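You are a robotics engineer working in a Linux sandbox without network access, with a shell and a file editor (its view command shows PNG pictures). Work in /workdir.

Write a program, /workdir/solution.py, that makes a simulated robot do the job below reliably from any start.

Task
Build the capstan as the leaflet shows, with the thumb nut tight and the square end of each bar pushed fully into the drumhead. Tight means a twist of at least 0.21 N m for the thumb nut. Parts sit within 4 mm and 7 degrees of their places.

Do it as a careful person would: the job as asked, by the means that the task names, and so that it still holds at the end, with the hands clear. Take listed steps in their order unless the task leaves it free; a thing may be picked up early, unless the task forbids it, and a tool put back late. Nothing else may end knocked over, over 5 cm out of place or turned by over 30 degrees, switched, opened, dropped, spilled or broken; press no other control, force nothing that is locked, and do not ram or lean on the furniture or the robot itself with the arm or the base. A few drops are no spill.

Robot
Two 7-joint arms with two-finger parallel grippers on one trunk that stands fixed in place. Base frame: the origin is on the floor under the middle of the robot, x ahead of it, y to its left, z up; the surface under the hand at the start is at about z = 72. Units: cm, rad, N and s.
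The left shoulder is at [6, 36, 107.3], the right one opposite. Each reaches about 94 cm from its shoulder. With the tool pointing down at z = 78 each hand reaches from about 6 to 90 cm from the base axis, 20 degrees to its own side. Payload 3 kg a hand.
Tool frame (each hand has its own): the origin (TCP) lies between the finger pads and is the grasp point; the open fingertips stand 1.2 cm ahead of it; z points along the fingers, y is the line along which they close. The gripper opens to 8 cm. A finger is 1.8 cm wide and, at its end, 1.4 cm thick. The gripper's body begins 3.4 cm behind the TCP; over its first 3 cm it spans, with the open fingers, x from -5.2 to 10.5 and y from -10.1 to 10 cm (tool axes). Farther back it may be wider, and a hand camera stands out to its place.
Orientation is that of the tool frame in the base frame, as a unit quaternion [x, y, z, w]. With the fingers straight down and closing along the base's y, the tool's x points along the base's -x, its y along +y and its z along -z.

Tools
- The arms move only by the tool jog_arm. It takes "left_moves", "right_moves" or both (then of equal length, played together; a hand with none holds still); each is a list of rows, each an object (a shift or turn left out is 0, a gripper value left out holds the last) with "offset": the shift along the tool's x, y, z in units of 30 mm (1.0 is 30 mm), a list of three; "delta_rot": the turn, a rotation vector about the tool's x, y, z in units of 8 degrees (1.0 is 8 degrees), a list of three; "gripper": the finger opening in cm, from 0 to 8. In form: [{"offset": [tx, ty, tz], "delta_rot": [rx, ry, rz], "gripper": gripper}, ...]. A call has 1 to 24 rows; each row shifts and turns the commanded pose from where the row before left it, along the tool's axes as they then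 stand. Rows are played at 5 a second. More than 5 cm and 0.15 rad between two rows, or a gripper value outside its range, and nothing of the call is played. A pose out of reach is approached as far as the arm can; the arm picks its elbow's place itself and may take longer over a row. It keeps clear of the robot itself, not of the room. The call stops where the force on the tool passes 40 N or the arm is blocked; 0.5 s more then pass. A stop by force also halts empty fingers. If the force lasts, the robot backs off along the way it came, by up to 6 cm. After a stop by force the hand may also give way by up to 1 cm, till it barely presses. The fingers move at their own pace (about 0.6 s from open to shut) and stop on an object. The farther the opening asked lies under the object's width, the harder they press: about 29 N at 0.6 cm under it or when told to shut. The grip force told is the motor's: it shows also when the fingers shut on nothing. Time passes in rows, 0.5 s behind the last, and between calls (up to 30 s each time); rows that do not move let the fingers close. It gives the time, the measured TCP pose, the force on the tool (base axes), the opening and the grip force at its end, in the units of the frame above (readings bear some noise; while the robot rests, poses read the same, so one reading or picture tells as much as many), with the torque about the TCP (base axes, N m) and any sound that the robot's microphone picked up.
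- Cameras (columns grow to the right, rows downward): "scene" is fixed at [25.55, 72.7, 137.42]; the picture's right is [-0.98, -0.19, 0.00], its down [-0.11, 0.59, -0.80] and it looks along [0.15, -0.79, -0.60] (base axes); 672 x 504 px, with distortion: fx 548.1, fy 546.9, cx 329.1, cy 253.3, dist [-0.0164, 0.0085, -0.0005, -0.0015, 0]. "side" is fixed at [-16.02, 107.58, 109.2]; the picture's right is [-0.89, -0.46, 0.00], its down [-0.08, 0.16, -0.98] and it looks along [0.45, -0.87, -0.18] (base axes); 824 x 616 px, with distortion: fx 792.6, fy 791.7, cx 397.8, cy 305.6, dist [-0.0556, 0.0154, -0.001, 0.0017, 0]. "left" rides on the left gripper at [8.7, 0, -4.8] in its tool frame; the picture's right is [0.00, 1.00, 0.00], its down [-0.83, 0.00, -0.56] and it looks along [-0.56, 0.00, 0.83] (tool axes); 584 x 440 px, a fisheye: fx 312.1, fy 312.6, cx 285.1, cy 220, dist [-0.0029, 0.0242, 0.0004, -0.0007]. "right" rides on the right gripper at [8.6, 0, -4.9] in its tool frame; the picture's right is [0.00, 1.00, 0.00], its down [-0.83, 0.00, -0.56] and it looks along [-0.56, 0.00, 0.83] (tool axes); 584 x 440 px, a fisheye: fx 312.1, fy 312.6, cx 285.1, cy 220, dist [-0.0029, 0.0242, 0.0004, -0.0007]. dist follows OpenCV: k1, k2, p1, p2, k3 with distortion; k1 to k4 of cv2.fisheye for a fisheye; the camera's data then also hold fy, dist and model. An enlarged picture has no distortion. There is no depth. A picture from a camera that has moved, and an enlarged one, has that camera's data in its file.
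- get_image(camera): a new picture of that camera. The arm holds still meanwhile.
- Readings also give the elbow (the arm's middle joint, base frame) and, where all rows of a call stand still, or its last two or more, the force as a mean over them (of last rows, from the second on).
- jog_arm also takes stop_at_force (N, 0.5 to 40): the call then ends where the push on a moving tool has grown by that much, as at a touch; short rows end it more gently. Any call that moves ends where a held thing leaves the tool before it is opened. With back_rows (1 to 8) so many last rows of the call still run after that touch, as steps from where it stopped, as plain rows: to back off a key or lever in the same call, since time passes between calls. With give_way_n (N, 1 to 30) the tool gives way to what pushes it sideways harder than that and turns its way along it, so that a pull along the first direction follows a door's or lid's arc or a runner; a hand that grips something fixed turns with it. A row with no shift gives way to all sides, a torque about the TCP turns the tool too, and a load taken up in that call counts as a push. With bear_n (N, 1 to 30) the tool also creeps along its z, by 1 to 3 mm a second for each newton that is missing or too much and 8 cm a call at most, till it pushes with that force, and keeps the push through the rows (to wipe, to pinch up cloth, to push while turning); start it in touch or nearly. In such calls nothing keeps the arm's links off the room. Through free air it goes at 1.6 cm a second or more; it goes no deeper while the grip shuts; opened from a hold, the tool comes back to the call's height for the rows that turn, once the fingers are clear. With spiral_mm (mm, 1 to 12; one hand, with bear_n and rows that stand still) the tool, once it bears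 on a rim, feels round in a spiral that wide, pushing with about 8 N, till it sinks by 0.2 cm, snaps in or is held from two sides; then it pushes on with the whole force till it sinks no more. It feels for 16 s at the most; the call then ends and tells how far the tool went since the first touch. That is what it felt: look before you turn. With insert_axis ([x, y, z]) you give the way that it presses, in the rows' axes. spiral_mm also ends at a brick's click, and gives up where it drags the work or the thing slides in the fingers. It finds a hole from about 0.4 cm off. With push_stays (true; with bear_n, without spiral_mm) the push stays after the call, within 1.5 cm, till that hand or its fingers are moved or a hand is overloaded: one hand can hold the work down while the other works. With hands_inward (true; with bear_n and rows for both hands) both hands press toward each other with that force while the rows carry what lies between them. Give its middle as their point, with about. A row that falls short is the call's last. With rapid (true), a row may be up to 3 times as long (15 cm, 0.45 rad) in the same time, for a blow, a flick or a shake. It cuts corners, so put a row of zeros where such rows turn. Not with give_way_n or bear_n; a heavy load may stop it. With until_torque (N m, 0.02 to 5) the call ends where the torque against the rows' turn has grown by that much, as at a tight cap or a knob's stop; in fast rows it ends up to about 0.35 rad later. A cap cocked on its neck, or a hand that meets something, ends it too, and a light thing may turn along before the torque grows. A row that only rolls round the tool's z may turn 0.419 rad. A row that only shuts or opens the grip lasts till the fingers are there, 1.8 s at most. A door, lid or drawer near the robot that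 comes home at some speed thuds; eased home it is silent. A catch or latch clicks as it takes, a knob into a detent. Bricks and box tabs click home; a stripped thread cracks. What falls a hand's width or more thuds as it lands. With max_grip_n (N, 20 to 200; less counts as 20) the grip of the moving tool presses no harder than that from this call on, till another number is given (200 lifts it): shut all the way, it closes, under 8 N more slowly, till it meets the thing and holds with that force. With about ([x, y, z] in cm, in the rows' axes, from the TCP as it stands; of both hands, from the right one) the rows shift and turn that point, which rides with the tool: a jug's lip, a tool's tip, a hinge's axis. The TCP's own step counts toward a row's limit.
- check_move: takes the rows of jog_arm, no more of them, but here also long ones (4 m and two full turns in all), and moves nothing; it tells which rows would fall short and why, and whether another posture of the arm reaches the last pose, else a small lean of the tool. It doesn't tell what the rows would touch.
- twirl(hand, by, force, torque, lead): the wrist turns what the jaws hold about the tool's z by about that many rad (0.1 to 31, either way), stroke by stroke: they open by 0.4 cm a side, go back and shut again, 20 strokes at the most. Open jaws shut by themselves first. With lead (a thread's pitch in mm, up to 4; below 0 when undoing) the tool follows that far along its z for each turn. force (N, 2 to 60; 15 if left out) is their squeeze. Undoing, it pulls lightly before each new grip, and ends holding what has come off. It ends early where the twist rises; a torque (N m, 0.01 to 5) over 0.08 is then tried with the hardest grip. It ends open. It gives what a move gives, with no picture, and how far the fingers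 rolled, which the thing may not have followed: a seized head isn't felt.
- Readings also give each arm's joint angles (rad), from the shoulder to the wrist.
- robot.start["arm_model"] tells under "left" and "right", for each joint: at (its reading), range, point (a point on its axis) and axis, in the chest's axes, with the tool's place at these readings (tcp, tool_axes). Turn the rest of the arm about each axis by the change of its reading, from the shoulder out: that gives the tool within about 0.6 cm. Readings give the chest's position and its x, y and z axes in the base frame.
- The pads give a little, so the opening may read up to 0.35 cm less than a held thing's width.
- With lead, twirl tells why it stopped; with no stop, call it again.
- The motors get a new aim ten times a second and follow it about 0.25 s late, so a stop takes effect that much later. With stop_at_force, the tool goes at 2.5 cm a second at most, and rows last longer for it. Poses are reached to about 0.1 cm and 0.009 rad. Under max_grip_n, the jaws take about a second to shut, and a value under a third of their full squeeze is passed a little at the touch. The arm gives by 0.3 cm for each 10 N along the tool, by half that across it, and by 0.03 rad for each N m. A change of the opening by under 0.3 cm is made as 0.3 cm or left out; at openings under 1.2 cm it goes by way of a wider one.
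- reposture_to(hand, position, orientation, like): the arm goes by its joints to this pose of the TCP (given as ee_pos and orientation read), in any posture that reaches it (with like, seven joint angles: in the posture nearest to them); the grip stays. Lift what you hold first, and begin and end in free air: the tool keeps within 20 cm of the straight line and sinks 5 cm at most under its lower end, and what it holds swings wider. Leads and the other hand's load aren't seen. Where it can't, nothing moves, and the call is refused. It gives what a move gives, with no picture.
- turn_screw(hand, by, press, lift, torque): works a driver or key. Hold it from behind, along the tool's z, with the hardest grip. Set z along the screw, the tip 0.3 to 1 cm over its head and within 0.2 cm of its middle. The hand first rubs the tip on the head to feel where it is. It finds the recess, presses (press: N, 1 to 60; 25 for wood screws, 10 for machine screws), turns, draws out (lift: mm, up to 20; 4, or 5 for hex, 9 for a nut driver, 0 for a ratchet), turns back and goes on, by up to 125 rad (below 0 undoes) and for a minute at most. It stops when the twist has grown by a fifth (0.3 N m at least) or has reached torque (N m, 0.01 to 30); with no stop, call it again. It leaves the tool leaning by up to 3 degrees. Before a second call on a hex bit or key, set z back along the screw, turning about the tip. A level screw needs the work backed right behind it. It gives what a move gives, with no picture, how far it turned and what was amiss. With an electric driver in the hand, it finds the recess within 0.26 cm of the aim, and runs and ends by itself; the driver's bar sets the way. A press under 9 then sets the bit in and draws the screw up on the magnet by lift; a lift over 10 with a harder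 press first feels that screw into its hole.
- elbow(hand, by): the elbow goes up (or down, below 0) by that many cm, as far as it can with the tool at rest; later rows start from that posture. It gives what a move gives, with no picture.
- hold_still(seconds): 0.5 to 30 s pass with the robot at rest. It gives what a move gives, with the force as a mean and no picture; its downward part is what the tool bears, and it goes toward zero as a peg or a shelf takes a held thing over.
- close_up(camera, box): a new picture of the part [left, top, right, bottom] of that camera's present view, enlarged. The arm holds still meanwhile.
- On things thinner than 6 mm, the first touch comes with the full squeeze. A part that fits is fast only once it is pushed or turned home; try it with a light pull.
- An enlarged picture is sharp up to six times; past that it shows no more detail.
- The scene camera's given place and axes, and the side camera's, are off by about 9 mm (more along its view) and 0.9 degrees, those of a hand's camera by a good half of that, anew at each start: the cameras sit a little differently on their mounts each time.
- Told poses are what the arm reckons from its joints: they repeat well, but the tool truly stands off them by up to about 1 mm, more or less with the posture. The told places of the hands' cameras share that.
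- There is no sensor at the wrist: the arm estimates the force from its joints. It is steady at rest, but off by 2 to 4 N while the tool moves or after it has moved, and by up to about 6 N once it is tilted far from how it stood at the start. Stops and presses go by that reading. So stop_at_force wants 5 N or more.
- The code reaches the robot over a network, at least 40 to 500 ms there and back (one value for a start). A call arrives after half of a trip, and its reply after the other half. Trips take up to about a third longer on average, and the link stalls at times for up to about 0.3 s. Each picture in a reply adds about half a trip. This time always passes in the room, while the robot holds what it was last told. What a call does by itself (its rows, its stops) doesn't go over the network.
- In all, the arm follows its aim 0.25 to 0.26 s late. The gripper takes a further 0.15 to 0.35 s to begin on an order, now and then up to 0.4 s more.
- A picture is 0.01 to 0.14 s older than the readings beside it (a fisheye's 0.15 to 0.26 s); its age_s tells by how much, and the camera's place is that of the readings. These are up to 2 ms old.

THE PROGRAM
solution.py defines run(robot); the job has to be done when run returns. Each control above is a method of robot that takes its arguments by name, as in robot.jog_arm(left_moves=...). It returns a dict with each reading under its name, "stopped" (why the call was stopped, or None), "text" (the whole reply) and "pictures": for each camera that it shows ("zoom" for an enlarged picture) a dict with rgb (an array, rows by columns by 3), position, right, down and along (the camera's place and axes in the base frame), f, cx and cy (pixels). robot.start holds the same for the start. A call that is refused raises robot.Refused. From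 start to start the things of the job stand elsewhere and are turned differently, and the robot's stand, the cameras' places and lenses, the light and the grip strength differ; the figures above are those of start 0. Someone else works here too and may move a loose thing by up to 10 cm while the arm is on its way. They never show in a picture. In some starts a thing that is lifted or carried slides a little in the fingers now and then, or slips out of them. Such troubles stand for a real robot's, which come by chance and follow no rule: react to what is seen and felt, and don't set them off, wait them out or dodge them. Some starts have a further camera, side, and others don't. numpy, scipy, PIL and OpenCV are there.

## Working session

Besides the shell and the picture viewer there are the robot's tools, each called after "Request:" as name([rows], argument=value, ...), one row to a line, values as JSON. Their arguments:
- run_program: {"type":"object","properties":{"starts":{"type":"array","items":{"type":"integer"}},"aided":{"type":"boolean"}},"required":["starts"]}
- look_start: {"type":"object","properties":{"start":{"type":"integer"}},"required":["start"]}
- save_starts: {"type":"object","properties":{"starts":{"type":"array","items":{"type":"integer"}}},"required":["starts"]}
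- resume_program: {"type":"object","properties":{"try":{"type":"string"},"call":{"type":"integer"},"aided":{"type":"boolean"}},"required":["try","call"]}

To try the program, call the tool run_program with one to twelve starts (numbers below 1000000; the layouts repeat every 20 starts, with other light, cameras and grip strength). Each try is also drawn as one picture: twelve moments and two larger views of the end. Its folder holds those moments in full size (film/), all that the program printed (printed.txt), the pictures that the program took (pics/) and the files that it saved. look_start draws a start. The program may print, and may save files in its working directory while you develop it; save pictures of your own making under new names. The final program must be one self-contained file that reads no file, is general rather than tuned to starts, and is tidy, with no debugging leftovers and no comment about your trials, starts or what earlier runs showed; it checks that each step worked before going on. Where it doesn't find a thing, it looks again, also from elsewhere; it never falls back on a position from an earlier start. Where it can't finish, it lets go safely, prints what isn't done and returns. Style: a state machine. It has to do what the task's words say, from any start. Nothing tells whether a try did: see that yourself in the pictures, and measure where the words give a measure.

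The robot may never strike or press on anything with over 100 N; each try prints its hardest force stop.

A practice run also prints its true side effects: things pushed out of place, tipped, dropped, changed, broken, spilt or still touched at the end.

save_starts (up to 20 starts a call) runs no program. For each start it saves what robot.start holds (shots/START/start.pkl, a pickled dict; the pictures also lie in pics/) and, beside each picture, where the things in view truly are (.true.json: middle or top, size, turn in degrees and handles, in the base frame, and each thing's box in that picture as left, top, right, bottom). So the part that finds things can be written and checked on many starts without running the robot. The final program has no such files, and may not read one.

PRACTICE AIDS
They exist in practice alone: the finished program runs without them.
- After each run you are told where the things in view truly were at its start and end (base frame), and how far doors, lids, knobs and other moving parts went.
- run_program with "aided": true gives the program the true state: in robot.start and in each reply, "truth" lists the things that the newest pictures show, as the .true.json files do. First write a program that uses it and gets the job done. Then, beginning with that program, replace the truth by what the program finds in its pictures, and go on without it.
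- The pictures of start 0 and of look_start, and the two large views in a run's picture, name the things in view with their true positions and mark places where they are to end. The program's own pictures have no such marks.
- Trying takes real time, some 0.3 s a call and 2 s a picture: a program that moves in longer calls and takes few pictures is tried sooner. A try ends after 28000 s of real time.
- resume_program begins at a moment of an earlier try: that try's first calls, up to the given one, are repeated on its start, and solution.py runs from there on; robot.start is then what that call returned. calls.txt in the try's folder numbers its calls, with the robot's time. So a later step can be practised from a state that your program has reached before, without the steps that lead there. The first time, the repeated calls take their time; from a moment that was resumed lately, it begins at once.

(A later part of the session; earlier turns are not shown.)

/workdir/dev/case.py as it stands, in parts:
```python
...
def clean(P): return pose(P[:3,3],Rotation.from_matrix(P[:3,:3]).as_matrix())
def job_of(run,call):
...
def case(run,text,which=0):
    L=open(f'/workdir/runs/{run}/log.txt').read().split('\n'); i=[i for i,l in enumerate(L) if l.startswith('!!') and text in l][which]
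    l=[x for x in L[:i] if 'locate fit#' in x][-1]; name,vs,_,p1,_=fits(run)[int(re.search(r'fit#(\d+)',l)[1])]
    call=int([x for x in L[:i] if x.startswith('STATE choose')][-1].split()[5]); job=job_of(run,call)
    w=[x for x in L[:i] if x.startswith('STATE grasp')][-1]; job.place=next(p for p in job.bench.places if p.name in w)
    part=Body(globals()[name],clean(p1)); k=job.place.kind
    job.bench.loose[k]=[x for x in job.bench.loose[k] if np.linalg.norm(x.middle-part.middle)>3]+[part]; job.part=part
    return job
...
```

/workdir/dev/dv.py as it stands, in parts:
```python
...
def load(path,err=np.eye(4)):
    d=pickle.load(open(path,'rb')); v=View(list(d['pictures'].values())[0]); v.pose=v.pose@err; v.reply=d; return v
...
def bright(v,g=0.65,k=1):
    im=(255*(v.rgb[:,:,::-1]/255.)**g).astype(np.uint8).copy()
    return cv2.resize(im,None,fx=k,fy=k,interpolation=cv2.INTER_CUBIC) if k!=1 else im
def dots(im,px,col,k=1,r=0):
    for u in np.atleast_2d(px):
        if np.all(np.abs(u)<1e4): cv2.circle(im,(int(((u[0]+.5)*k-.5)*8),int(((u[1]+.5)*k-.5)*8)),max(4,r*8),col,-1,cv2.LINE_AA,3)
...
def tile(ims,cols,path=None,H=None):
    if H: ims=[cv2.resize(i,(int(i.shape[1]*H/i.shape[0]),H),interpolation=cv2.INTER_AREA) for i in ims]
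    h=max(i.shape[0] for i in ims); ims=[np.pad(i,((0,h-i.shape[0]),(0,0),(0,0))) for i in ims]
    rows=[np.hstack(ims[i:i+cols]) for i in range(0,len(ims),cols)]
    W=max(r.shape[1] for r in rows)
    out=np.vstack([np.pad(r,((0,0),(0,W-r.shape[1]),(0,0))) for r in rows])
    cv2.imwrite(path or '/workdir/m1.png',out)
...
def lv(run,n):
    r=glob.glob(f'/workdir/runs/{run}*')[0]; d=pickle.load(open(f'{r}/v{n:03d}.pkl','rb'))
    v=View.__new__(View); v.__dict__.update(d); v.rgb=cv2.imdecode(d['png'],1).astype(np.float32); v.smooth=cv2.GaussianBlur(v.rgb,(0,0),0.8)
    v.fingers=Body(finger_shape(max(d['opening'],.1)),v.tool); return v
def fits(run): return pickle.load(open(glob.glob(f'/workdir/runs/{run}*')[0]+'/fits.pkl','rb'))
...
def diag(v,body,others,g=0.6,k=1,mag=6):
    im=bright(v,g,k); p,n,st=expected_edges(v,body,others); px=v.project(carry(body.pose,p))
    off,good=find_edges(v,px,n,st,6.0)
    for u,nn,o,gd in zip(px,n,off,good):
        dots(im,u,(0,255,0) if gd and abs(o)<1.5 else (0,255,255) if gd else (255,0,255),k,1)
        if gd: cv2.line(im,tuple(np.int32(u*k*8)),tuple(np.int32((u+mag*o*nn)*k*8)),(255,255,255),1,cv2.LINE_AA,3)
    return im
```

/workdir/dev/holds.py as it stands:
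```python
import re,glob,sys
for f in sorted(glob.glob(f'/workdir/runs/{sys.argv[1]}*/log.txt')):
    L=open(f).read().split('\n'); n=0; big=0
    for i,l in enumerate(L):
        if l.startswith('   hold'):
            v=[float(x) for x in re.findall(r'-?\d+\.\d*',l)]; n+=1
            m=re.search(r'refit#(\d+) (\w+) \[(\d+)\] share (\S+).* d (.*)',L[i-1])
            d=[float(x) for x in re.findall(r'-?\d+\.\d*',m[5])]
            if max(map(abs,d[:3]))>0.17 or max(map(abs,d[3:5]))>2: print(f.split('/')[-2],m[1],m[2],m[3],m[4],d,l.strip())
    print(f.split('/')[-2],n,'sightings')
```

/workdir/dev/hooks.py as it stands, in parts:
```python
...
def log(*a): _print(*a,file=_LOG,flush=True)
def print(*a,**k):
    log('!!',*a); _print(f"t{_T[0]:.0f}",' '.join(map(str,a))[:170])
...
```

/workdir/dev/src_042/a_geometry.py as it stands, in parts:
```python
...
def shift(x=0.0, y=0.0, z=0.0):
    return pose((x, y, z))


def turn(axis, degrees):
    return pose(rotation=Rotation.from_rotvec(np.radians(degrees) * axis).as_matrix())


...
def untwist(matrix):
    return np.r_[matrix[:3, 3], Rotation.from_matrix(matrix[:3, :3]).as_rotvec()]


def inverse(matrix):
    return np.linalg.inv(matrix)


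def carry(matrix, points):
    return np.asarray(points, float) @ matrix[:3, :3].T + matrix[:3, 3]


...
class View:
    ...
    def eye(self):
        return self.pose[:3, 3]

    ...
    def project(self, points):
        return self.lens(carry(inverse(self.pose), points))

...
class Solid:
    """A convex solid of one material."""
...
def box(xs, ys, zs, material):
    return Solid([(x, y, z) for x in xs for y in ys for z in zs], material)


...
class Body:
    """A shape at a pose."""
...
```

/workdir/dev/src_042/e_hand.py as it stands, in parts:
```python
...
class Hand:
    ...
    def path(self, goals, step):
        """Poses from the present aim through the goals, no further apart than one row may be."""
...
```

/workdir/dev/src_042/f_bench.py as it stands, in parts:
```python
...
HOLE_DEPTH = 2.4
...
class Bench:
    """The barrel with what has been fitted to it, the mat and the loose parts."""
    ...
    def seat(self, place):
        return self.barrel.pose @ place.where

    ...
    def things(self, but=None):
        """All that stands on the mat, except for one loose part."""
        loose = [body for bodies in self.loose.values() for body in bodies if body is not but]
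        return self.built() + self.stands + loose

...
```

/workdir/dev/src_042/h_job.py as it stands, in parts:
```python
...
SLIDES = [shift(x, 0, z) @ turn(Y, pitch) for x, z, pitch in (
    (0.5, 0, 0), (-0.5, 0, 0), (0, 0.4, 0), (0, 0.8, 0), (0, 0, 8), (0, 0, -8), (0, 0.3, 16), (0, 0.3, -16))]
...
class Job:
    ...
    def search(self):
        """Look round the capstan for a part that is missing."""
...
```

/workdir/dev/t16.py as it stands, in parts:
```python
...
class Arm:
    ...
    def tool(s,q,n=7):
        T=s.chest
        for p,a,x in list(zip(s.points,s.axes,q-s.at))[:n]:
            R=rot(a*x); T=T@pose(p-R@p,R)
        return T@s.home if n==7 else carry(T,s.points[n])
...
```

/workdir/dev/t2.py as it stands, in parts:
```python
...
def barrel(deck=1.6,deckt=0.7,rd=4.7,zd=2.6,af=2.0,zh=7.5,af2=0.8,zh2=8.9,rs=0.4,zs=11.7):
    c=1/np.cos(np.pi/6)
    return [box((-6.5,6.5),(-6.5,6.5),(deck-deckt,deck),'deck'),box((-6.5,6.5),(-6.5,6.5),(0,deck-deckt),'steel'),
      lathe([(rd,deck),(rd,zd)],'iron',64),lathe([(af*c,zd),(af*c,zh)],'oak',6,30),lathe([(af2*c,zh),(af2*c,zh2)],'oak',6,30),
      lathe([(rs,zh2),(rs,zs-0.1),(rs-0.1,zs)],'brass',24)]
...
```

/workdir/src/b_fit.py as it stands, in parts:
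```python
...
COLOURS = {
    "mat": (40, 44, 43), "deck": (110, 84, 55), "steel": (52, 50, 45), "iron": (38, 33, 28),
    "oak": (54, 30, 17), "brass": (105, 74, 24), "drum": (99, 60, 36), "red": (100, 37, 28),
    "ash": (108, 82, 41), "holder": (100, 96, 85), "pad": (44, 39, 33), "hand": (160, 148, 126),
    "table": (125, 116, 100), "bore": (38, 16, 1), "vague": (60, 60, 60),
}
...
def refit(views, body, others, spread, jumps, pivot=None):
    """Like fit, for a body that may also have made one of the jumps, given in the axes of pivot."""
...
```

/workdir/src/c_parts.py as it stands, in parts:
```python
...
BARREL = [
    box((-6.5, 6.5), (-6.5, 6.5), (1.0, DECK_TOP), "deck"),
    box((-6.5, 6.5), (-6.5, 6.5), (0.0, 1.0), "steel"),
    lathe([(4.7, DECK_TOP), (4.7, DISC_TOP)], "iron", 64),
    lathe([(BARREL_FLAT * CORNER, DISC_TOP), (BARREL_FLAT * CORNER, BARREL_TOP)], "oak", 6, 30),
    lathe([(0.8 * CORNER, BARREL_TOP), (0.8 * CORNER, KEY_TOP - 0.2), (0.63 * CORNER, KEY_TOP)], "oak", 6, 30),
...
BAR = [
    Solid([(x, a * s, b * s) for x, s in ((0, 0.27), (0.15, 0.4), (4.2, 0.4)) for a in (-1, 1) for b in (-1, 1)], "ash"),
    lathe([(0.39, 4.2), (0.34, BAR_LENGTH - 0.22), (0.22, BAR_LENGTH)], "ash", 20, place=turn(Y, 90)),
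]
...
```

```bash
cd /workdir && sed -n '676,700p;738,756p;811,830p;1020,1045p' runs/042_start60/log.txt | cut -c1-190
```

```text
STATE carry t 875.5 call 419 real 1289 cpu 48 bar 1 right 
    t877.1 #420 r jog_a 4  p[ 43.92 -22.79  89.13] a[89.8 -0.3 -0. ] F[3. 0. 0.] M[-0.18  0.48 -0.2 ] w0.7 g44 j[17 -5 2 156 0 28 -71] 
    t880.8 #421 r repos 0  p[45.39 -6.72 89.8 ] a[-4.4 -0.1 -0. ] F[ 3. -1. -0.] M[-0.03  0.41  0.05] w0.7 g43 j[36 7 1 139 0 34 41] 
    t883.1 #422 r repos 0  p[46.12  1.28 89.87] a[-50.7   0.1   0.3] F[ 2.  0. -0.] M[-0.03  0.28 -0.14] w0.7 g45 j[44 14 -1 128 1 38 93] 
    t884.6 #423 r repos 0  p[46.46  5.3  89.82] a[-72.5   0.1  -0.2] F[ 2. -0. -0.] M[ 0.05  0.06 -0.11] w0.7 g44 j[60 19 -14 121 7 40 114] 
    t886.3 #424 r repos 0  p[46.65  7.28 89.84] a[-82.5   0.1  -0.1] F[ 1. -0. -0.] M[ 0.05  0.18 -0.18] w0.7 g45 j[83 26 -37 117 23 44 114] 
    t887.8 #425 r repos 0  p[46.86  9.25 89.14] a[-89.7   0.    0.2] F[ 2. -1.  1.] M[0.01 0.28 0.05] w0.7 g44 j[99 39 -56 112 42 52 111] 
  look v096 right zoom
  fit#104 BARREL [96] share 0.81 at [49.06 -0.01 72.87] d [ 0.01 -0.02  0.  ] [ 0. -0.  0.]
STATE push_bar t 887.8 call 426 real 1308 cpu 48 bar 1 right 
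  fit#105 DRUMHEAD [96] share 0.88 at [49.06 -0.04 80.49] d [-0.02 -0.02  0.02] [-0.  0. -0.]
   holes (np.float64(-0.25), np.float64(0.1521290004209727))
    t891.3 #427 r jog_a 9  p[49.1   9.26 82.22] a[-90.2   0.2   0.4] F[ 2.  0. -1.] M[-0.19  0.29  0.02] w0.7 g44 j[91 47 -48 107 48 47 107] 
  look v097 right zoom
  refit#106 BAR [97] share 0.70 at [49.04  5.33 81.3 ] d [-0.05  0.04 -0.47] [ 0.  -2.4 -0. ]
   hold [-0.04  0.05 -0.52] [ 0.  -2.3 -0.4]
    t893.6 #429 r jog_a 3  p[49.12  8.74 82.54] a[-89.8   0.1  -2.3] F[2. 0. 0.] M[-0.2   0.42 -0.04] w0.7 g44 j[91 48 -49 107 45 49 109] 
    t895.7 #430 r jog_a 23 {'stop_at_force': 6} p[49.07  8.32 82.53] a[-89.8   0.1  -2.3] F[ 2.  0. -0.] M[-0.18  0.31 -0.16] w0.7 g44 j[91 47 -49 108 45 49 109] stopped in row 6 (right hand
   gap [2.39 0.05 0.06]
    t897.2 #431 r jog_a 20 {'stop_at_force': 6} p[49.09  8.32 82.54] a[-89.8   0.1  -2.3] F[ 2.  1. -2.] M[-0.22  0.26 -0.17] w0.7 g44 j[91 47 -49 108 45 49 109] stopped in row 3 (right hand
   gap [2.39 0.03 0.07]
    t898.4 #432 r jog_a 2  p[49.15  8.68 82.33] a[-89.8   0.1  -2.3] F[ 2.  0. -0.] M[-0.13  0.34 -0.12] w0.7 g44 j[91 48 -49 107 45 49 109] 
    t900.4 #433 r jog_a 23 {'stop_at_force': 6} p[49.16  8.32 82.36] a[-89.8   0.1  -2.3] F[ 2.  0. -1.] M[-0.08  0.33 -0.14] w0.7 g44 j[91 47 -49 107 45 49 109] stopped in row 6 (right hand
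   gap [ 2.39 -0.04 -0.11]
    t901.8 #434 r jog_a 20 {'stop_at_force': 6} p[49.16  8.32 82.37] a[-89.8   0.2  -2.2] F[ 3.  0. -1.] M[-0.15  0.39 -0.11] w0.7 g44 j[91 47 -49 108 45 48 109] stopped in row 3 (right hand
STATE recover t 937.4 call 455 real 1408 cpu 49 bar 1 right 
    t939.0 #456 r jog_a 4  p[49.08  9.34 82.26] a[-90.1   0.1   0.1] F[ 1. -1. -1.] M[ 0.07  0.21 -0.12] w0.7 g44 j[89 46 -46 107 45 47 109] 
STATE carry t 939.0 call 456 real 1410 cpu 49 bar 1 right 
    t940.7 #457 r jog_a 4  p[46.98  9.31 89.17] a[-90.2   0.1  -2.2] F[ 2. -1. -1.] M[ 0.2   0.15 -0.24] w0.7 g44 j[96 38 -52 111 36 52 116] 
  look v098 right zoom
  fit#107 BARREL [98] share 0.81 at [48.92 -0.24 72.89] d [-0.23  0.14  0.01] [0.1 0.  0.7]
STATE push_bar t 940.7 call 458 real 1413 cpu 49 bar 1 right 
  fit#108 DRUMHEAD [98] share 0.88 at [48.94 -0.27 80.5 ] d [-0.03 -0.03  0.01] [ 0.  0. -0.]
   holes (np.float64(-0.25), np.float64(0.1528863051489857))
    t944.1 #459 r jog_a 9  p[48.99  9.19 82.57] a[-89.    0.1  -2.3] F[ 3.  0. -1.] M[-0.28  0.54  0.01] w0.7 g44 j[89 46 -46 107 42 48 110] 
  look v099 right zoom
  refit#109 BAR [99] share 0.61 at [49.    5.22 81.82] d [-0.    0.   -0.02] [ 0.  -0.2 -0. ]
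   hold [-0.04  0.06 -0.54] [ 0.  -2.5 -0.4]
    t946.5 #461 r jog_a 3  p[48.89  8.48 82.56] a[-89.    0.1  -2.3] F[ 2.  0. -1.] M[ 0.01  0.3  -0.17] w0.7 g44 j[90 45 -47 108 42 47 110] 
    t948.4 #462 r jog_a 23 {'stop_at_force': 6} p[48.85  8.1  82.53] a[-89.    0.1  -2.3] F[ 1.  1. -1.] M[-0.15  0.4  -0.03] w0.7 g44 j[90 45 -47 109 42 47 109] stopped in row 6 (right hand
   gap [2.4  0.04 0.03]
    t950.0 #463 r jog_a 21 {'stop_at_force': 6} p[48.88  8.1  82.55] a[-88.9   0.1  -2.1] F[ 1.  1. -1.] M[-0.15  0.42 -0.05] w0.7 g44 j[89 45 -46 109 42 47 109] stopped in row 4 (right hand
   gap [2.4  0.   0.04]
    t951.2 #464 r jog_a 2  p[48.91  8.43 82.37] a[-89.4  -0.1  -3.2] F[ 1.  0. -1.] M[ 0.    0.29 -0.14] w0.7 g44 j[89 46 -47 107 41 48 111] 
STATE carry t 1007.9 call 498 real 1522 cpu 50 bar 1 right 
    t1010.4 #499 r repos 0  p[46.32 -4.98 89.85] a[-48.8   0.1  -0.2] F[2. 0. 0.] M[-0.07  0.43 -0.01] w0.7 g44 j[36 9 2 136 -1 35 87] 
    t1012.1 #500 r repos 0  p[46.53  2.07 89.91] a[-72.8  -0.1   0.1] F[2. 0. 0.] M[ 0.07  0.31 -0.25] w0.7 g44 j[51 16 -8 126 4 39 113] 
    t1014.2 #501 r repos 0  p[46.61  5.66 89.88] a[-83.5   0.1   0.1] F[ 2. -0. -0.] M[ 0.02  0.35 -0.27] w0.7 g44 j[89 27 -45 119 27 44 111] 
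    t1015.6 #502 r repos 0  p[46.68  9.06 89.11] a[-89.1  -0.1  -2.7] F[ 1. -0. -2.] M[-0.09  0.22 -0.06] w0.7 g44 j[99 40 -56 111 40 54 112] 
  look v102 right zoom
  fit#112 BARREL [102] share 0.82 at [48.96 -0.36 72.9 ] d [-0.12 -0.04  0.02] [0.  0.1 0.3]
STATE push_bar t 1015.6 call 503 real 1532 cpu 50 bar 1 right 
  fit#113 DRUMHEAD [102] share 0.89 at [48.96 -0.36 80.53] d [-0.01 -0.    0.02] [-0.   0.1  0. ]
   holes (np.float64(-0.25), np.float64(0.15548597390892485))
    t1019.1 #504 r jog_a 9  p[48.88  9.21 82.63] a[-89.2   0.1  -2.3] F[ 2.  1. -1.] M[-0.17  0.46  0.04] w0.7 g44 j[91 48 -49 107 45 49 109] 
  look v103 right zoom
  refit#114 BAR [103] share 0.61 at [48.89  5.25 81.87] d [ 0.02 -0.   -0.01] [ 0.  -0.2  0. ]
   hold [-0.02  0.05 -0.55] [ 0.  -2.7 -0.4]
    t1021.5 #506 r jog_a 3  p[48.9   8.38 82.61] a[-88.7   0.1  -2.3] F[ 2. -0. -1.] M[-0.12  0.37 -0.05] w0.7 g44 j[91 47 -49 108 45 49 108] 
    t1023.4 #507 r jog_a 23 {'stop_at_force': 6} p[48.92  8.03 82.61] a[-88.7   0.1  -2.3] F[ 2.  0. -1.] M[ 0.    0.51 -0.06] w0.7 g44 j[91 47 -49 109 45 48 108] stopped in row 5 (right han
   gap [ 2.43 -0.06  0.07]
    t1024.9 #508 r jog_a 21 {'stop_at_force': 6} p[48.9   8.03 82.62] a[-88.5   0.1  -2.1] F[ 2. -0. -0.] M[0.03 0.41 0.02] w0.7 g44 j[91 46 -49 109 45 48 107] stopped in row 3 (right hand):
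   gap [ 2.44 -0.05  0.07]
    t1026.1 #509 r jog_a 2  p[48.86  8.29 82.38] a[-88.9   0.2  -3.2] F[ 2. -0. -0.] M[ 0.01  0.3  -0.04] w0.7 g45 j[92 47 -49 108 44 49 109] 
STATE carry t 1230.7 call 619 real 1771 cpu 59 bar 1 right 
    t1232.4 #620 r jog_a 4  p[ 56.51 -22.71  89.14] a[89.7  0.1 -0.1] F[ 4. -1. -2.] M[ 0.09  0.41 -0.17] w0.7 g44 j[13 12 1 133 0 35 -75] 
    t1236.0 #621 r repos 0  p[51.51 -7.01 89.8 ] a[-1.9  0.   0. ] F[ 3. -1. -1.] M[ 0.03  0.41 -0.16] w0.7 g44 j[35 14 -3 129 1 37 34] 
    t1238.3 #622 r repos 0  p[49.05  0.78 89.82] a[-47.6   0.    0.3] F[ 4. -1. -1.] M[-0.04  0.46 -0.15] w0.7 g44 j[42 17 -2 124 1 39 87] 
    t1239.9 #623 r repos 0  p[47.77  4.74 89.86] a[-69.8  -0.2   0. ] F[ 4. -1. -1.] M[ 0.    0.49 -0.12] w0.7 g44 j[48 19 -4 120 2 41 113] 
    t1241.8 #624 r repos 0  p[47.16  6.71 89.86] a[-80.8  -0.1  -0.2] F[ 2. -2. -0.] M[ 0.15  0.37 -0.04] w0.7 g43 j[78 25 -34 117 19 44 114] 
    t1243.5 #625 r repos 0  p[46.51  8.72 89.13] a[-89.   -0.   -0.2] F[4. 0. 0.] M[-0.21  0.53 -0.19] w0.7 g44 j[99 38 -56 113 41 51 111] 
  look v123 right zoom
  fit#142 BARREL [123] share 0.81 at [48.86 -0.48 72.91] d [-0.01 -0.    0.03] [0.  0.  0.1]
STATE push_bar t 1243.5 call 626 real 1789 cpu 59 bar 1 right 
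  fit#143 DRUMHEAD [123] share 0.89 at [48.86 -0.49 80.53] d [-0.01 -0.    0.03] [-0.   0.1 -0. ]
   holes (np.float64(-0.25), np.float64(0.1497453107997324))
    t1246.9 #627 r jog_a 9  p[48.68  8.93 82.24] a[-89.    0.2   0.2] F[ 3. -1. -0.] M[ 0.09  0.32 -0.13] w0.7 g45 j[91 46 -47 109 47 46 107] 
  look v124 right zoom
  refit#144 BAR [124] share 0.66 at [48.75  5.   81.83] d [-0.03  0.01 -0.  ] [-0.   0.2 -0.3]
   hold [-0.03 -0.   -0.02] [ 0.2  0.2 -0. ]
    t1249.3 #629 r jog_a 3  p[48.69  8.21 82.27] a[-89.    0.2   0.2] F[ 3. -1. -1.] M[-0.04  0.46 -0.15] w0.7 g44 j[91 45 -47 110 47 46 106] 
    t1251.5 #630 r jog_a 23 {'stop_at_force': 6} p[48.63  7.69 82.2 ] a[-89.    0.2   0.2] F[ 3. -1. -1.] M[ 0.02  0.44 -0.13] w0.7 g44 j[91 45 -47 111 47 45 105] stopped in row 7 (right han
   gap [2.26 0.07 0.01]
    t1252.9 #631 r jog_a 19 {'stop_at_force': 6} p[48.64  7.68 82.2 ] a[-89.    0.2   0.2] F[ 3. -1. -3.] M[ 0.12  0.39 -0.09] w0.7 g44 j[91 45 -47 111 47 45 105] stopped in row 3 (right han
   gap [2.25 0.06 0.01]
    t1254.3 #632 r jog_a 3  p[48.7   8.18 82.11] a[-88.5   0.2   0.2] F[ 3. -0. -1.] M[ 0.    0.41 -0.1 ] w0.7 g44 j[90 45 -47 110 47 46 105] 
    t1259.8 #633 r jog_a 23 {'stop_at_force': 6} p[48.77  5.44 82.16] a[-88.4   0.2   0.4] F[ 3. -0. -1.] M[-0.1   0.52  0.04] w0.7 g44 j[90 43 -47 114 47 43 103] stopped in row 23 (right ha
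   gap [ 0.01 -0.06 -0.04]
    t1261.6 #634 r jog_a 2  p[48.77  5.44 82.16] a[-88.4   0.2   0.4] F[ 3. -1. -1.] M[-0.11  0.53  0.05] w1.72 g0 j[90 43 -47 114 47 43 103] 
    t1263.2 #635 r jog_a 4  p[48.77  5.42 84.59] a[-88.4   0.2   0.4] F[ 3. -1. -2.] M[-0.03  0.42 -0.16] w1.72 g0 j[92 40 -50 115 44 45 104] 
```

```bash
cd /workdir && cat > dev/t54.py <<'E'
exec(open('/workdir/dev/dv.py').read())
F=fits('042_start60'); ims=[]
for n,k in ((97,106),(99,109),(124,144)):
    v=lv('042_start60',n); ims.append(bright(v,0.7))
for n,k in ((97,106),(99,109),(124,144)):
    v=lv('042_start60',n); ims.append(diag(v,Body(BAR,F[k][3]),[v.fingers],0.7))
tile(ims,3,H=500)
E
python3 dev/t54.py; grep -h "^   hold" runs/042_start*/log.txt | awk '{print}' | wc -l; python3 dev/holds.py 042 | tail -40
```

```text
288
042_start59 23 sightings
042_start60 106 BAR 97 0.70 [-0.05, 0.04, -0.47, 0.0, -2.4, -0.0] hold [-0.04  0.05 -0.52] [ 0.  -2.3 -0.4]
042_start60 117 BAR 106 0.85 [0.04, -0.04, 0.49, -0.0, 2.6, 0.3] hold [-0.01  0.01 -0.06] [-0.  -0.  -0.2]
042_start60 26 sightings
042_start61 9 WHELP 20 0.85 [0.04, 0.1, -0.31, -0.1, -0.8, -0.1] hold [ 0.07 -0.   -0.3 ] [-0.3 -0.9  0.1]
042_start61 36 WHELP 44 0.70 [-0.01, 0.02, -0.31, 0.0, 0.1, -0.0] hold [-0.05  0.01 -0.39] [-0.2  0.1  0.2]
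042_start61 22 sightings
042_start62 27 WHELP 36 0.83 [0.13, 0.11, -0.36, 0.0, -1.2, -0.1] hold [ 0.19 -0.02 -0.34] [-0.3 -1.1  0.1]
042_start62 70 DRUMHEAD 70 0.72 [0.01, -0.04, -0.19, -0.1, 0.1, -0.0] hold [-0.01 -0.02 -0.25] [ 0.1 -0.1 -0.1]
042_start62 100 NUT 99 0.36 [-0.17, -0.13, -0.06, -6.0, 6.0, -0.0] hold [-0.2  -0.17 -0.05] [-6.   6.   0.2]
042_start62 102 NUT 101 0.36 [0.2, 0.18, 0.04, 5.8, -5.9, 0.0] hold [ 0.    0.01 -0.05] [-0.2  0.2  0.2]
042_start62 156 NUT 155 0.35 [0.02, 0.1, 0.42, -0.1, -0.4, -0.0] hold [-0.   -0.    0.36] [ 0.1 -0.3  0. ]
042_start62 36 sightings
042_start63 22 sightings
042_start64 22 sightings
042_start65 23 sightings
042_start66 22 sightings
042_start67 23 sightings
042_start68 22 sightings
042_start69 23 sightings
042_start73 49 WHELP 57 0.70 [0.05, 0.06, -0.38, 0.1, -0.7, 0.0] hold [ 0.04 -0.   -0.34] [-0.1 -0.9  0.1]
042_start73 24 sightings
```

View /workdir/m1.png

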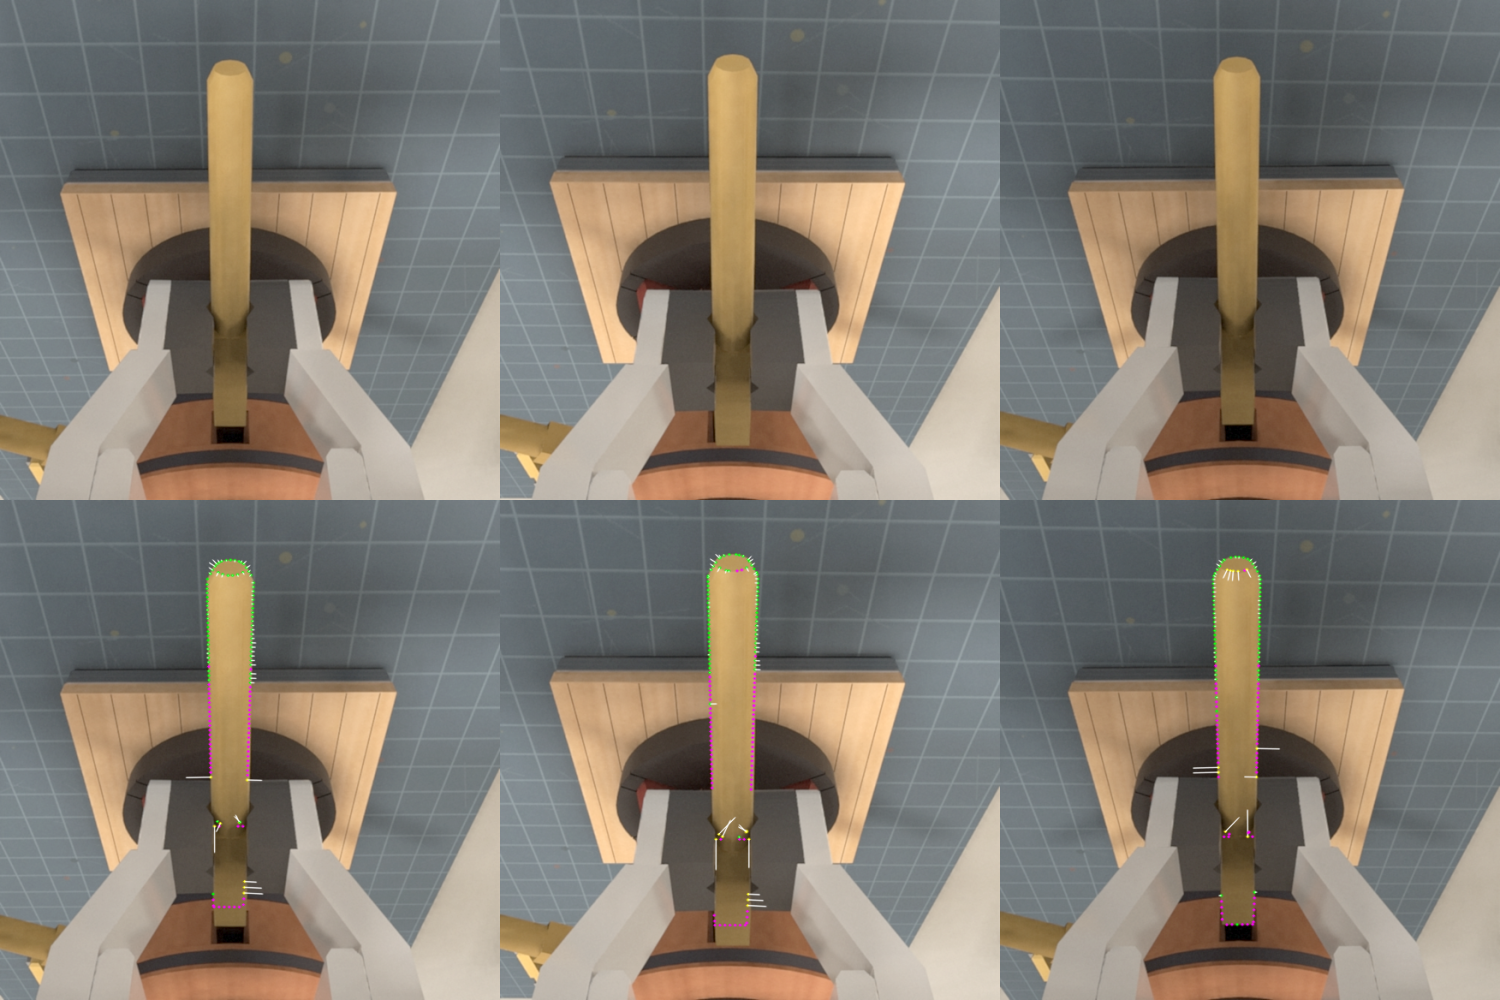

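```bash
cd /workdir && cat > dev/t55.py <<'E'
exec(open('/workdir/dev/case.py').read())
cases=[]
for run in sorted(os.path.basename(p) for p in glob.glob('/workdir/runs/036_*')+glob.glob('/workdir/runs/042_*')):
    L=open(f'/workdir/runs/{run}/log.txt').read().split('\n'); F=fits(run)
    states=sorted(int(re.search(r'_(\d+)\.pkl',p)[1]) for p in glob.glob(f'/workdir/runs/{run}/state_*.pkl'))
    for i,l in enumerate(L):
        m=re.search(r'refit#(\d+) BAR \[(\d+)\]',l)
        if not m: continue
        S=[x for x in L[:i] if x.startswith('STATE')][-1]
        if 'push_bar' not in S: continue
        call=int(S.split()[5]); job=job_of(run,max(s for s in states if s<=call)); b=job.bench
        k=int(m[1]); b.barrel.pose=clean([f for f in F[:k] if f[0]=='BARREL'][-1][3])
        place=next(p for p in b.places if p.name in S)
        rest=L[i+1:]; end=next(j for j,x in enumerate(rest) if x.startswith('STATE'))
        tries=sum("'stop_at_force'" not in x and ' jog_a' in x for x in rest[:end])-1
        v=lv(run,int(m[2])); v.rgb=None
        cases.append(dict(run=run,n=int(m[2]),p0=clean(F[k][2]),p1=clean(F[k][3]),seat=b.seat(place),things=[([n for n in ('BARREL','WHELP','DRUMHEAD','NUT','BAR','RAILS','HOLDER','WHELP_IN_HOLDER') if globals()[n] is x.shape][0],x.pose) for x in b.things()],mat=b.mat.points,tries=tries,next=rest[end].split()[1]))
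pickle.dump(cases,open('/workdir/dev/barcases.pkl','wb')); print(len(cases))
for c in cases:
    d=untwist(inverse(c['p0'])@c['p1'])
    if c['tries']>1 or abs(d[2])>0.12: print(c['run'],c['n'],c['tries'],c['next'],d[:3].round(2),np.degrees(d[3:]).round(1))
print(np.bincount([max(0,c['tries']) for c in cases]))
E
python3 dev/t55.py
```

```text
135
036_start47 85 2 check [-0.01 -0.05  0.  ] [-0.   0.2  0.5]
036_start47 91 2 check [ 0.01 -0.05  0.02] [0.  0.3 0. ]
036_start47 97 6 check [ 0.01  0.02 -0.34] [ 0.  -1.3  0.1]
036_start47 103 3 check [0.07 0.01 0.03] [0.  0.1 0.2]
036_start47 109 2 check [ 0.05 -0.15 -0.01] [-0.2  0.5  0.6]
036_start47 115 2 check [ 0.01  0.08 -0.01] [ 0.   0.1 -0.2]
036_start48 134 2 check [-0.02 -0.04 -0.  ] [0.  0.1 0.3]
036_start48 140 2 check [-0.02  0.05  0.05] [ 0.   0.7 -0.3]
036_start48 146 2 check [0.   0.06 0.02] [-0.   0.3 -0.1]
036_start48 152 2 check [-0.03  0.02 -0.01] [ 0.   0.5 -0.2]
036_start48 158 2 check [-0.   -0.12 -0.05] [0.  0.8 0.3]
036_start48 164 2 check [0.   0.03 0.03] [-0.   0.7 -0.1]
036_start50 85 2 check [-0.   -0.01 -0.01] [-0.   0.2 -0.3]
036_start50 91 2 check [ 0.02  0.04 -0.06] [ 0.   0.8 -0. ]
036_start50 97 2 check [ 0.03 -0.01  0.03] [0.  0.2 0.1]
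036_start50 103 2 check [-0.    0.1   0.06] [ 0.1  0.1 -0.2]
036_start50 109 2 check [-0.  -0.1  0. ] [0.  0.  0.2]
036_start50 115 2 check [-0.    0.07  0.05] [ 0.   0.5 -0.3]
036_start51 85 2 check [-0.02  0.02  0.  ] [0.  0.3 0.2]
036_start51 91 2 check [-0.02  0.06 -0.02] [0.  0.2 0. ]
036_start51 97 2 check [ 0.03 -0.08 -0.04] [-0.   0.1  0.1]
036_start51 103 2 check [-0.02 -0.01  0.02] [0.  0.1 0.4]
036_start51 109 2 check [-0.02  0.01  0.06] [ 0.   0.3 -0. ]
036_start51 115 2 check [-0.01 -0.05  0.01] [0.  0.3 0.1]
036_start52 85 2 check [-0.02 -0.   -0.02] [-0.   0.2 -0.1]
036_start52 91 2 check [-0.02 -0.03  0.01] [0.  0.5 0.3]
036_start52 97 2 check [ 0.02 -0.08 -0.  ] [0.  0.2 0.1]
036_start52 103 2 check [-0.01 -0.08 -0.02] [0.  0.2 0.3]
036_start52 109 2 check [-0.    0.07 -0.01] [0.  0.4 0.1]
036_start52 115 2 check [-0.01 -0.05 -0.04] [-0.   0.5  0.2]
036_start53 84 2 check [ 0.02  0.05 -0.01] [0.  0.3 0.3]
036_start53 94 2 check [-0.04  0.03 -0.  ] [ 0.  -0.1 -0.4]
036_start53 100 2 check [ 0.03  0.   -0.03] [0.  1.1 0.2]
036_start53 106 2 check [-0.01  0.04  0.02] [-0.   0.5 -0. ]
036_start53 112 2 check [-0.   -0.03  0.  ] [-0.   0.2 -0.1]
036_start53 118 2 check [ 0.03 -0.    0.01] [-0.   0.6  0.1]
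036_start54 85 2 check [-0.02  0.01  0.01] [ 0.  -0.1 -0.3]
036_start54 91 2 check [ 0.01 -0.03 -0.03] [-0.  -0.  -0.1]
036_start54 97 2 check [-0.01 -0.    0.01] [-0.   0.3  0.1]
036_start54 103 2 check [-0.   -0.    0.03] [ 0.   0.2 -0.1]
036_start54 109 2 check [ 0.    0.02 -0.05] [-0.   0.4 -0.2]
036_start54 115 2 check [0.07 0.02 0.  ] [0.  0.7 0.1]
036_start55 85 2 check [-0.04 -0.02  0.03] [0.  0.4 0.1]
036_start55 91 2 check [-0.02  0.04 -0.01] [ 0.   0.3 -0. ]
036_start55 97 2 check [-0.04  0.04 -0.01] [ 0.   0.7 -0. ]
036_start55 103 2 check [0.   0.03 0.01] [-0.   0.2  0.2]
036_start55 109 2 check [0.02 0.13 0.01] [-0.   0.1 -0.5]
036_start55 115 2 check [-0.03  0.09 -0.  ] [-0.   0.2 -0.5]
036_start56 85 2 check [ 0.02  0.08 -0.02] [-0.  0. -0.]
036_start56 91 2 check [-0.01  0.02  0.02] [-0.   0.5  0. ]
036_start56 97 2 check [-0.    0.04 -0.02] [-0.   0.3 -0.1]
036_start56 103 2 check [-0.05  0.08  0.01] [-0.   0.1 -0.2]
036_start56 109 2 check [-0.01 -0.01  0.01] [0.  0.3 0.3]
036_start56 115 2 check [ 0.01 -0.03  0.01] [-0.   0.4  0.1]
036_start57 85 2 check [ 0. -0.  0.] [-0.   0.3 -0. ]
036_start57 91 2 check [ 0.02 -0.06  0.04] [-0.   0.6  0.1]
036_start57 97 3 check [ 0.01 -0.04 -0.08] [-0.   0.5  0.3]
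036_start57 110 2 check [-0.01 -0.04 -0.08] [-0.   0.5  0. ]
036_start57 116 2 check [ 0.01 -0.05 -0.03] [-0.   0.5  0.1]
036_start57 122 3 check [ 0.04 -0.07 -0.02] [-0.  -0.1  0.1]
036_start58 92 2 check [ 0.02 -0.03 -0.01] [0.  0.4 0.2]
036_start58 98 2 check [0.01 0.01 0.02] [0.  0.  0.3]
036_start58 104 2 check [0.01 0.03 0.  ] [0.  0.2 0. ]
036_start58 110 3 check [ 0.07 -0.02 -0.07] [-0.  -0.1 -0.1]
036_start58 116 2 check [ 0.01 -0.04 -0.01] [-0.  -0.1  0. ]
036_start58 122 2 check [-0.01  0.03  0.02] [-0.   0.1  0.2]
042_start59 85 2 check [ 0.03  0.03 -0.05] [ 0.   1.2 -0.1]
042_start59 91 2 check [-0.02 -0.03  0.02] [-0.   0.3  0.2]
042_start59 97 2 check [ 0.02 -0.02 -0.02] [-0.   0.1  0.1]
042_start59 103 2 check [-0.01  0.07 -0.03] [0.  1.  0.2]
042_start59 109 2 check [ 0.01 -0.03  0.02] [-0.   0.9  0.3]
042_start59 119 2 check [-0.02  0.04  0.01] [ 0.   0.1 -0.1]
042_start60 85 2 check [ 0.01  0.04 -0.02] [-0.   0.2 -0.1]
042_start60 91 2 check [-0.01 -0.03 -0.02] [ 0.   0.5 -0. ]
042_start60 97 8 recover [-0.05  0.04 -0.47] [ 0.  -2.4 -0. ]
042_start60 99 8 recover [-0.    0.   -0.02] [ 0.  -0.2 -0. ]
042_start60 103 8 recover [ 0.02 -0.   -0.01] [ 0.  -0.2  0. ]
042_start60 118 2 check [ 0.01 -0.08 -0.02] [-0.   0.1 -0. ]
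042_start60 124 3 check [-0.03  0.01 -0.  ] [-0.   0.2 -0.3]
042_start60 130 2 check [0.   0.04 0.  ] [-0.   0.3 -0.1]
042_start60 136 2 check [-0.03  0.01  0.03] [ 0.   0.1 -0. ]
042_start61 92 2 check [-0.03  0.06  0.03] [-0.   0.2 -0.2]
042_start61 98 2 check [-0.03  0.05 -0.01] [0.  0.4 0.1]
042_start61 104 2 check [-0.02  0.01  0.06] [-0.   0.6  0.1]
042_start61 110 2 check [-0.01  0.01  0.  ] [0.  0.3 0.1]
042_start61 116 2 check [ 0.01 -0.03 -0.02] [0.  0.1 0. ]
042_start61 122 2 check [-0.04 -0.03  0.04] [-0.   0.2 -0.1]
042_start63 85 2 check [-0.   -0.01  0.01] [-0.   0.2  0. ]
042_start63 91 2 check [ 0.05  0.05 -0.01] [-0.   0.2 -0.3]
042_start63 97 2 check [0.01 0.05 0.03] [-0.   0.2  0. ]
042_start63 103 2 check [-0.01  0.02 -0.02] [0.  0.4 0.4]
042_start63 109 2 check [-0.   -0.04 -0.01] [-0.   0.5  0.1]
042_start63 115 2 check [ 0.03 -0.02 -0.01] [0.  0.2 0.1]
042_start64 85 2 check [ 0.01 -0.05 -0.03] [-0.   1.2  0.1]
042_start64 91 2 check [-0.01  0.06  0.04] [-0.   0.3 -0.5]
042_start64 97 2 check [ 0.02 -0.01  0.03] [-0.   0.2 -0. ]
042_start64 103 3 check [0.03 0.   0.02] [ 0.   0.2 -0.1]
042_start64 109 2 check [0.05 0.13 0.05] [-0.   0.2 -0.2]
042_start64 122 2 check [-0.01 -0.08 -0.06] [-0.   0.5  0. ]
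042_start65 89 2 check [ 0.01 -0.12 -0.06] [-0.   0.2  0.4]
042_start65 95 2 check [-0.02  0.05 -0.01] [-0.   0.2 -0.2]
042_start65 101 2 check [-0.   -0.09  0.07] [0.  0.7 0. ]
042_start65 107 3 check [0.01 0.05 0.  ] [0.  0.4 0.1]
042_start65 113 2 check [-0.   -0.06  0.03] [-0.   0.5 -0.2]
042_start65 119 2 check [0.   0.07 0.02] [ 0.   0.1 -0.3]
042_start66 85 3 check [-0.02 -0.    0.02] [0.  0.5 0. ]
042_start66 91 2 check [-0.   -0.01 -0.05] [-0.   0.2 -0.1]
042_start66 97 2 check [-0.06  0.08 -0.02] [-0.  -0.1 -0.5]
042_start66 103 2 check [0.04 0.11 0.04] [-0.   0.3 -0.1]
042_start66 109 2 check [0.01 0.01 0.07] [-0.   0.5 -0.1]
042_start66 115 2 check [-0.04 -0.02  0.03] [-0.   0.8  0. ]
042_start67 96 2 check [-0.02  0.07  0.03] [-0.   0.3 -0.2]
042_start67 102 2 check [-0.02  0.06 -0.01] [0.  0.4 0.1]
042_start67 108 2 check [-0.04  0.02 -0.03] [-0.   0.3 -0. ]
042_start67 114 2 check [-0.   -0.08 -0.  ] [0.  0.2 0.1]
042_start67 120 2 check [-0.01 -0.03  0.03] [0.  0.2 0.2]
042_start67 126 2 check [-0.04  0.02  0.03] [-0.   0.5  0.1]
042_start68 85 3 check [ 0.01 -0.02 -0.04] [-0.   0.1  0.1]
042_start68 91 2 check [-0.    0.01  0.03] [0.  0.1 0. ]
042_start68 97 2 check [-0.02  0.03  0.04] [-0.   0.7  0.1]
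042_start68 103 2 check [-0.03  0.06 -0.1 ] [ 0.  -0.  -0.2]
042_start68 109 2 check [ 0.02 -0.03 -0.04] [-0.   0.3 -0.1]
042_start68 115 2 check [-0.01 -0.04 -0.01] [0.  0.2 0.3]
042_start69 89 2 check [0.   0.06 0.02] [-0.   0.3  0.1]
042_start69 95 2 check [-0.02  0.13  0.01] [-0.   0.2 -0.1]
042_start69 101 2 check [0.02 0.09 0.02] [-0.   0.1 -0.1]
042_start69 107 2 check [ 0.01  0.06 -0.03] [ 0.  -0.1 -0.1]
042_start69 113 2 check [0.02 0.06 0.07] [0.  0.  0.3]
042_start69 119 2 check [-0.01  0.06  0.02] [0.  0.2 0.3]
042_start73 90 2 check [-0.06  0.05 -0.1 ] [ 0.   0.1 -0.1]
042_start73 96 2 check [0.01 0.02 0.01] [-0.   0.2  0.1]
042_start73 102 2 check [-0.01  0.03 -0.06] [-0.   0.1 -0.1]
042_start73 108 2 check [ 0.01 -0.05  0.04] [-0.   0.1  0.3]
042_start73 114 2 check [ 0.05  0.04 -0.02] [ 0.   0.9 -0.3]
042_start73 127 2 check [ 0.02  0.01 -0.1 ] [0.  0.  0.3]
[  0   0 122   9   0   0   1   0   3]
```

```bash
cd /workdir && cat > dev/t56.py <<'E'
exec(open('/workdir/dev/case.py').read())
cases=[c for c in pickle.load(open('/workdir/dev/barcases.pkl','rb')) if not (c['run']=='042_start60' and c['n'] in (99,103))]
mode=sys.argv[1]; step=int(sys.argv[2])
cases=[c for i,c in enumerate(cases) if i%step==0 or c['tries']>3]
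shape=BAR
if 's' in mode:
    COLOURS['shaded']=tuple(np.array(COLOURS['ash'])*float(sys.argv[3]))
    shape=[Solid(BAR[0].points,'shaded'),BAR[1]]
MOUTH=[box((HOLE_DEPTH-0.1,HOLE_DEPTH+0.01),(-0.52,0.52),(-0.42,0.42),'dark')]
COLOURS['dark']=(14,11,9)
out=[]
for c in cases:
    v=lv(c['run'],c['n']); b=Bench(Body(BARREL,np.eye(4)),Body([Solid(c['mat'],'mat')],np.eye(4)))
    around=[v.fingers,*(Body(globals()[n],clean(p)) for n,p in c['things']),*b.surround]
    if 'h' in mode: around.append(Body(MOUTH,c['seat']))
    row=[]
    for J in (np.eye(4),shift(0,0,-0.35),shift(0.3,0,-0.2)@turn(Y,-5)):
        part=Body(shape,v.tool@J@inverse(v.tool)@c['p0'])
        share=refit([v],part,around,(0.15,0.12,0.15,0.5,2,0.7),SLIDES,v.tool)
        d=untwist(inverse(c['p0'])@part.pose); row+=[d[2],share]
    out.append(row)
    if max(abs(x) for x in row[::2])>0.17: print(c['run'],c['n'],np.round(row,2),flush=True)
out=np.array(out); print(mode,len(out),'mean',out.mean(0),'rms',np.sqrt((out[:,::2]**2).mean(0)),'bad',(abs(out[:,::2])>0.17).sum(0))
E
(time python3 dev/t56.py n 4 > /tmp/a.txt 2>&1) 2>&1 | grep real & python3 dev/t56.py hs 4 0.5 > /tmp/b.txt 2>&1; wait; tail -20 /tmp/a.txt; echo; tail -20 /tmp/b.txt
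```

```text
real	0m38.596s
036_start56 109 [0.01 0.83 0.01 0.83 0.43 0.59]
036_start57 97 [-0.08  0.7  -0.39  0.75  0.41  0.47]
036_start58 92 [-0.01  0.81 -0.01  0.8   0.41  0.57]
042_start59 97 [-0.02  0.81 -0.02  0.81  0.45  0.76]
042_start60 85 [-0.02  0.61  0.31  0.6   0.46  0.57]
042_start60 97 [-0.47  0.7   0.02  0.65  0.54  0.62]
042_start60 124 [-0.    0.66 -0.01  0.66  0.51  0.56]
042_start61 98 [-0.01  0.7  -0.48  0.69  0.52  0.48]
042_start61 122 [0.04 0.75 0.31 0.72 0.48 0.79]
042_start63 103 [-0.02  0.81 -0.02  0.81  0.49  0.59]
042_start64 91 [0.04 0.7  0.04 0.7  0.41 0.67]
042_start65 107 [ 0.    0.73 -0.    0.75  0.46  0.68]
042_start66 91 [-0.05  0.78  0.31  0.76  0.45  0.81]
042_start66 115 [0.03 0.76 0.03 0.76 0.24 0.57]
042_start67 114 [-0.    0.8  -0.    0.82  0.47  0.73]
042_start68 115 [-0.01  0.7  -0.02  0.67  0.58  0.49]
042_start69 107 [-0.03  0.79 -0.03  0.79  0.46  0.53]
042_start73 96 [0.01 0.82 0.01 0.8  0.53 0.57]
042_start73 127 [-0.1   0.87 -0.11  0.86  0.52  0.57]
n 36 mean [-0.025  0.758 -0.024  0.755  0.424  0.594] rms [0.084 0.209 0.451] bad [ 1 10 31]

036_start56 109 [0.03 0.77 0.36 0.75 0.43 0.58]
036_start58 92 [-0.01  0.74 -0.01  0.74  0.51  0.55]
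042_start59 97 [-0.02  0.71 -0.02  0.73  0.54  0.68]
042_start60 85 [-0.02  0.59 -0.02  0.59  0.51  0.52]
042_start60 97 [-0.4   0.66  0.36  0.56  0.54  0.62]
042_start60 124 [-0.    0.6  -0.46  0.61  0.51  0.59]
042_start61 98 [-0.01  0.65 -0.43  0.68  0.51  0.47]
042_start61 122 [0.04 0.71 0.35 0.7  0.48 0.73]
042_start63 103 [-0.02  0.78 -0.02  0.79  0.49  0.57]
042_start64 91 [0.04 0.63 0.04 0.64 0.55 0.62]
042_start65 107 [0.   0.67 0.38 0.67 0.45 0.64]
042_start66 91 [-0.05  0.75  0.31  0.71  0.45  0.74]
042_start66 115 [0.03 0.76 0.03 0.77 0.24 0.55]
042_start67 114 [-0.    0.8  -0.    0.82  0.47  0.71]
042_start68 91 [0.03 0.81 0.03 0.81 0.47 0.76]
042_start68 115 [-0.01  0.69 -0.02  0.64  0.52  0.43]
042_start69 107 [-0.03  0.75 -0.03  0.74  0.46  0.55]
042_start73 96 [0.01 0.74 0.38 0.75 0.45 0.56]
042_start73 127 [-0.11  0.85 -0.11  0.87  0.57  0.57]
hs 36 mean [-0.032  0.72   0.027  0.717  0.441  0.572] rms [0.094 0.248 0.462] bad [ 2 15 32]
```

```bash
cd /workdir && cat > dev/t57.py <<'E'
exec(open('/workdir/dev/case.py').read())
cases=[c for c in pickle.load(open('/workdir/dev/barcases.pkl','rb'))]
ims=[]
for c in cases[::6][:24]:
    v=lv(c['run'],c['n']); u=v.project(carry(c['p0'],(0.3,0,0.3))).astype(int)
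    im=bright(v,0.7); dots(im,v.project(carry(c['p0'],[(0.15,0.4,0.4),(0.15,-0.4,0.4),(0,0.27,0.27),(0,-0.27,0.27)])),(0,255,0))
    ims.append(cv2.resize(im[max(0,u[1]-60):u[1]+40,u[0]-50:u[0]+50],(250,250),interpolation=cv2.INTER_CUBIC))
print(v.rgb.shape)
tile(ims,6)
E
python3 dev/t57.py
```

```text
(584, 584, 3)
```

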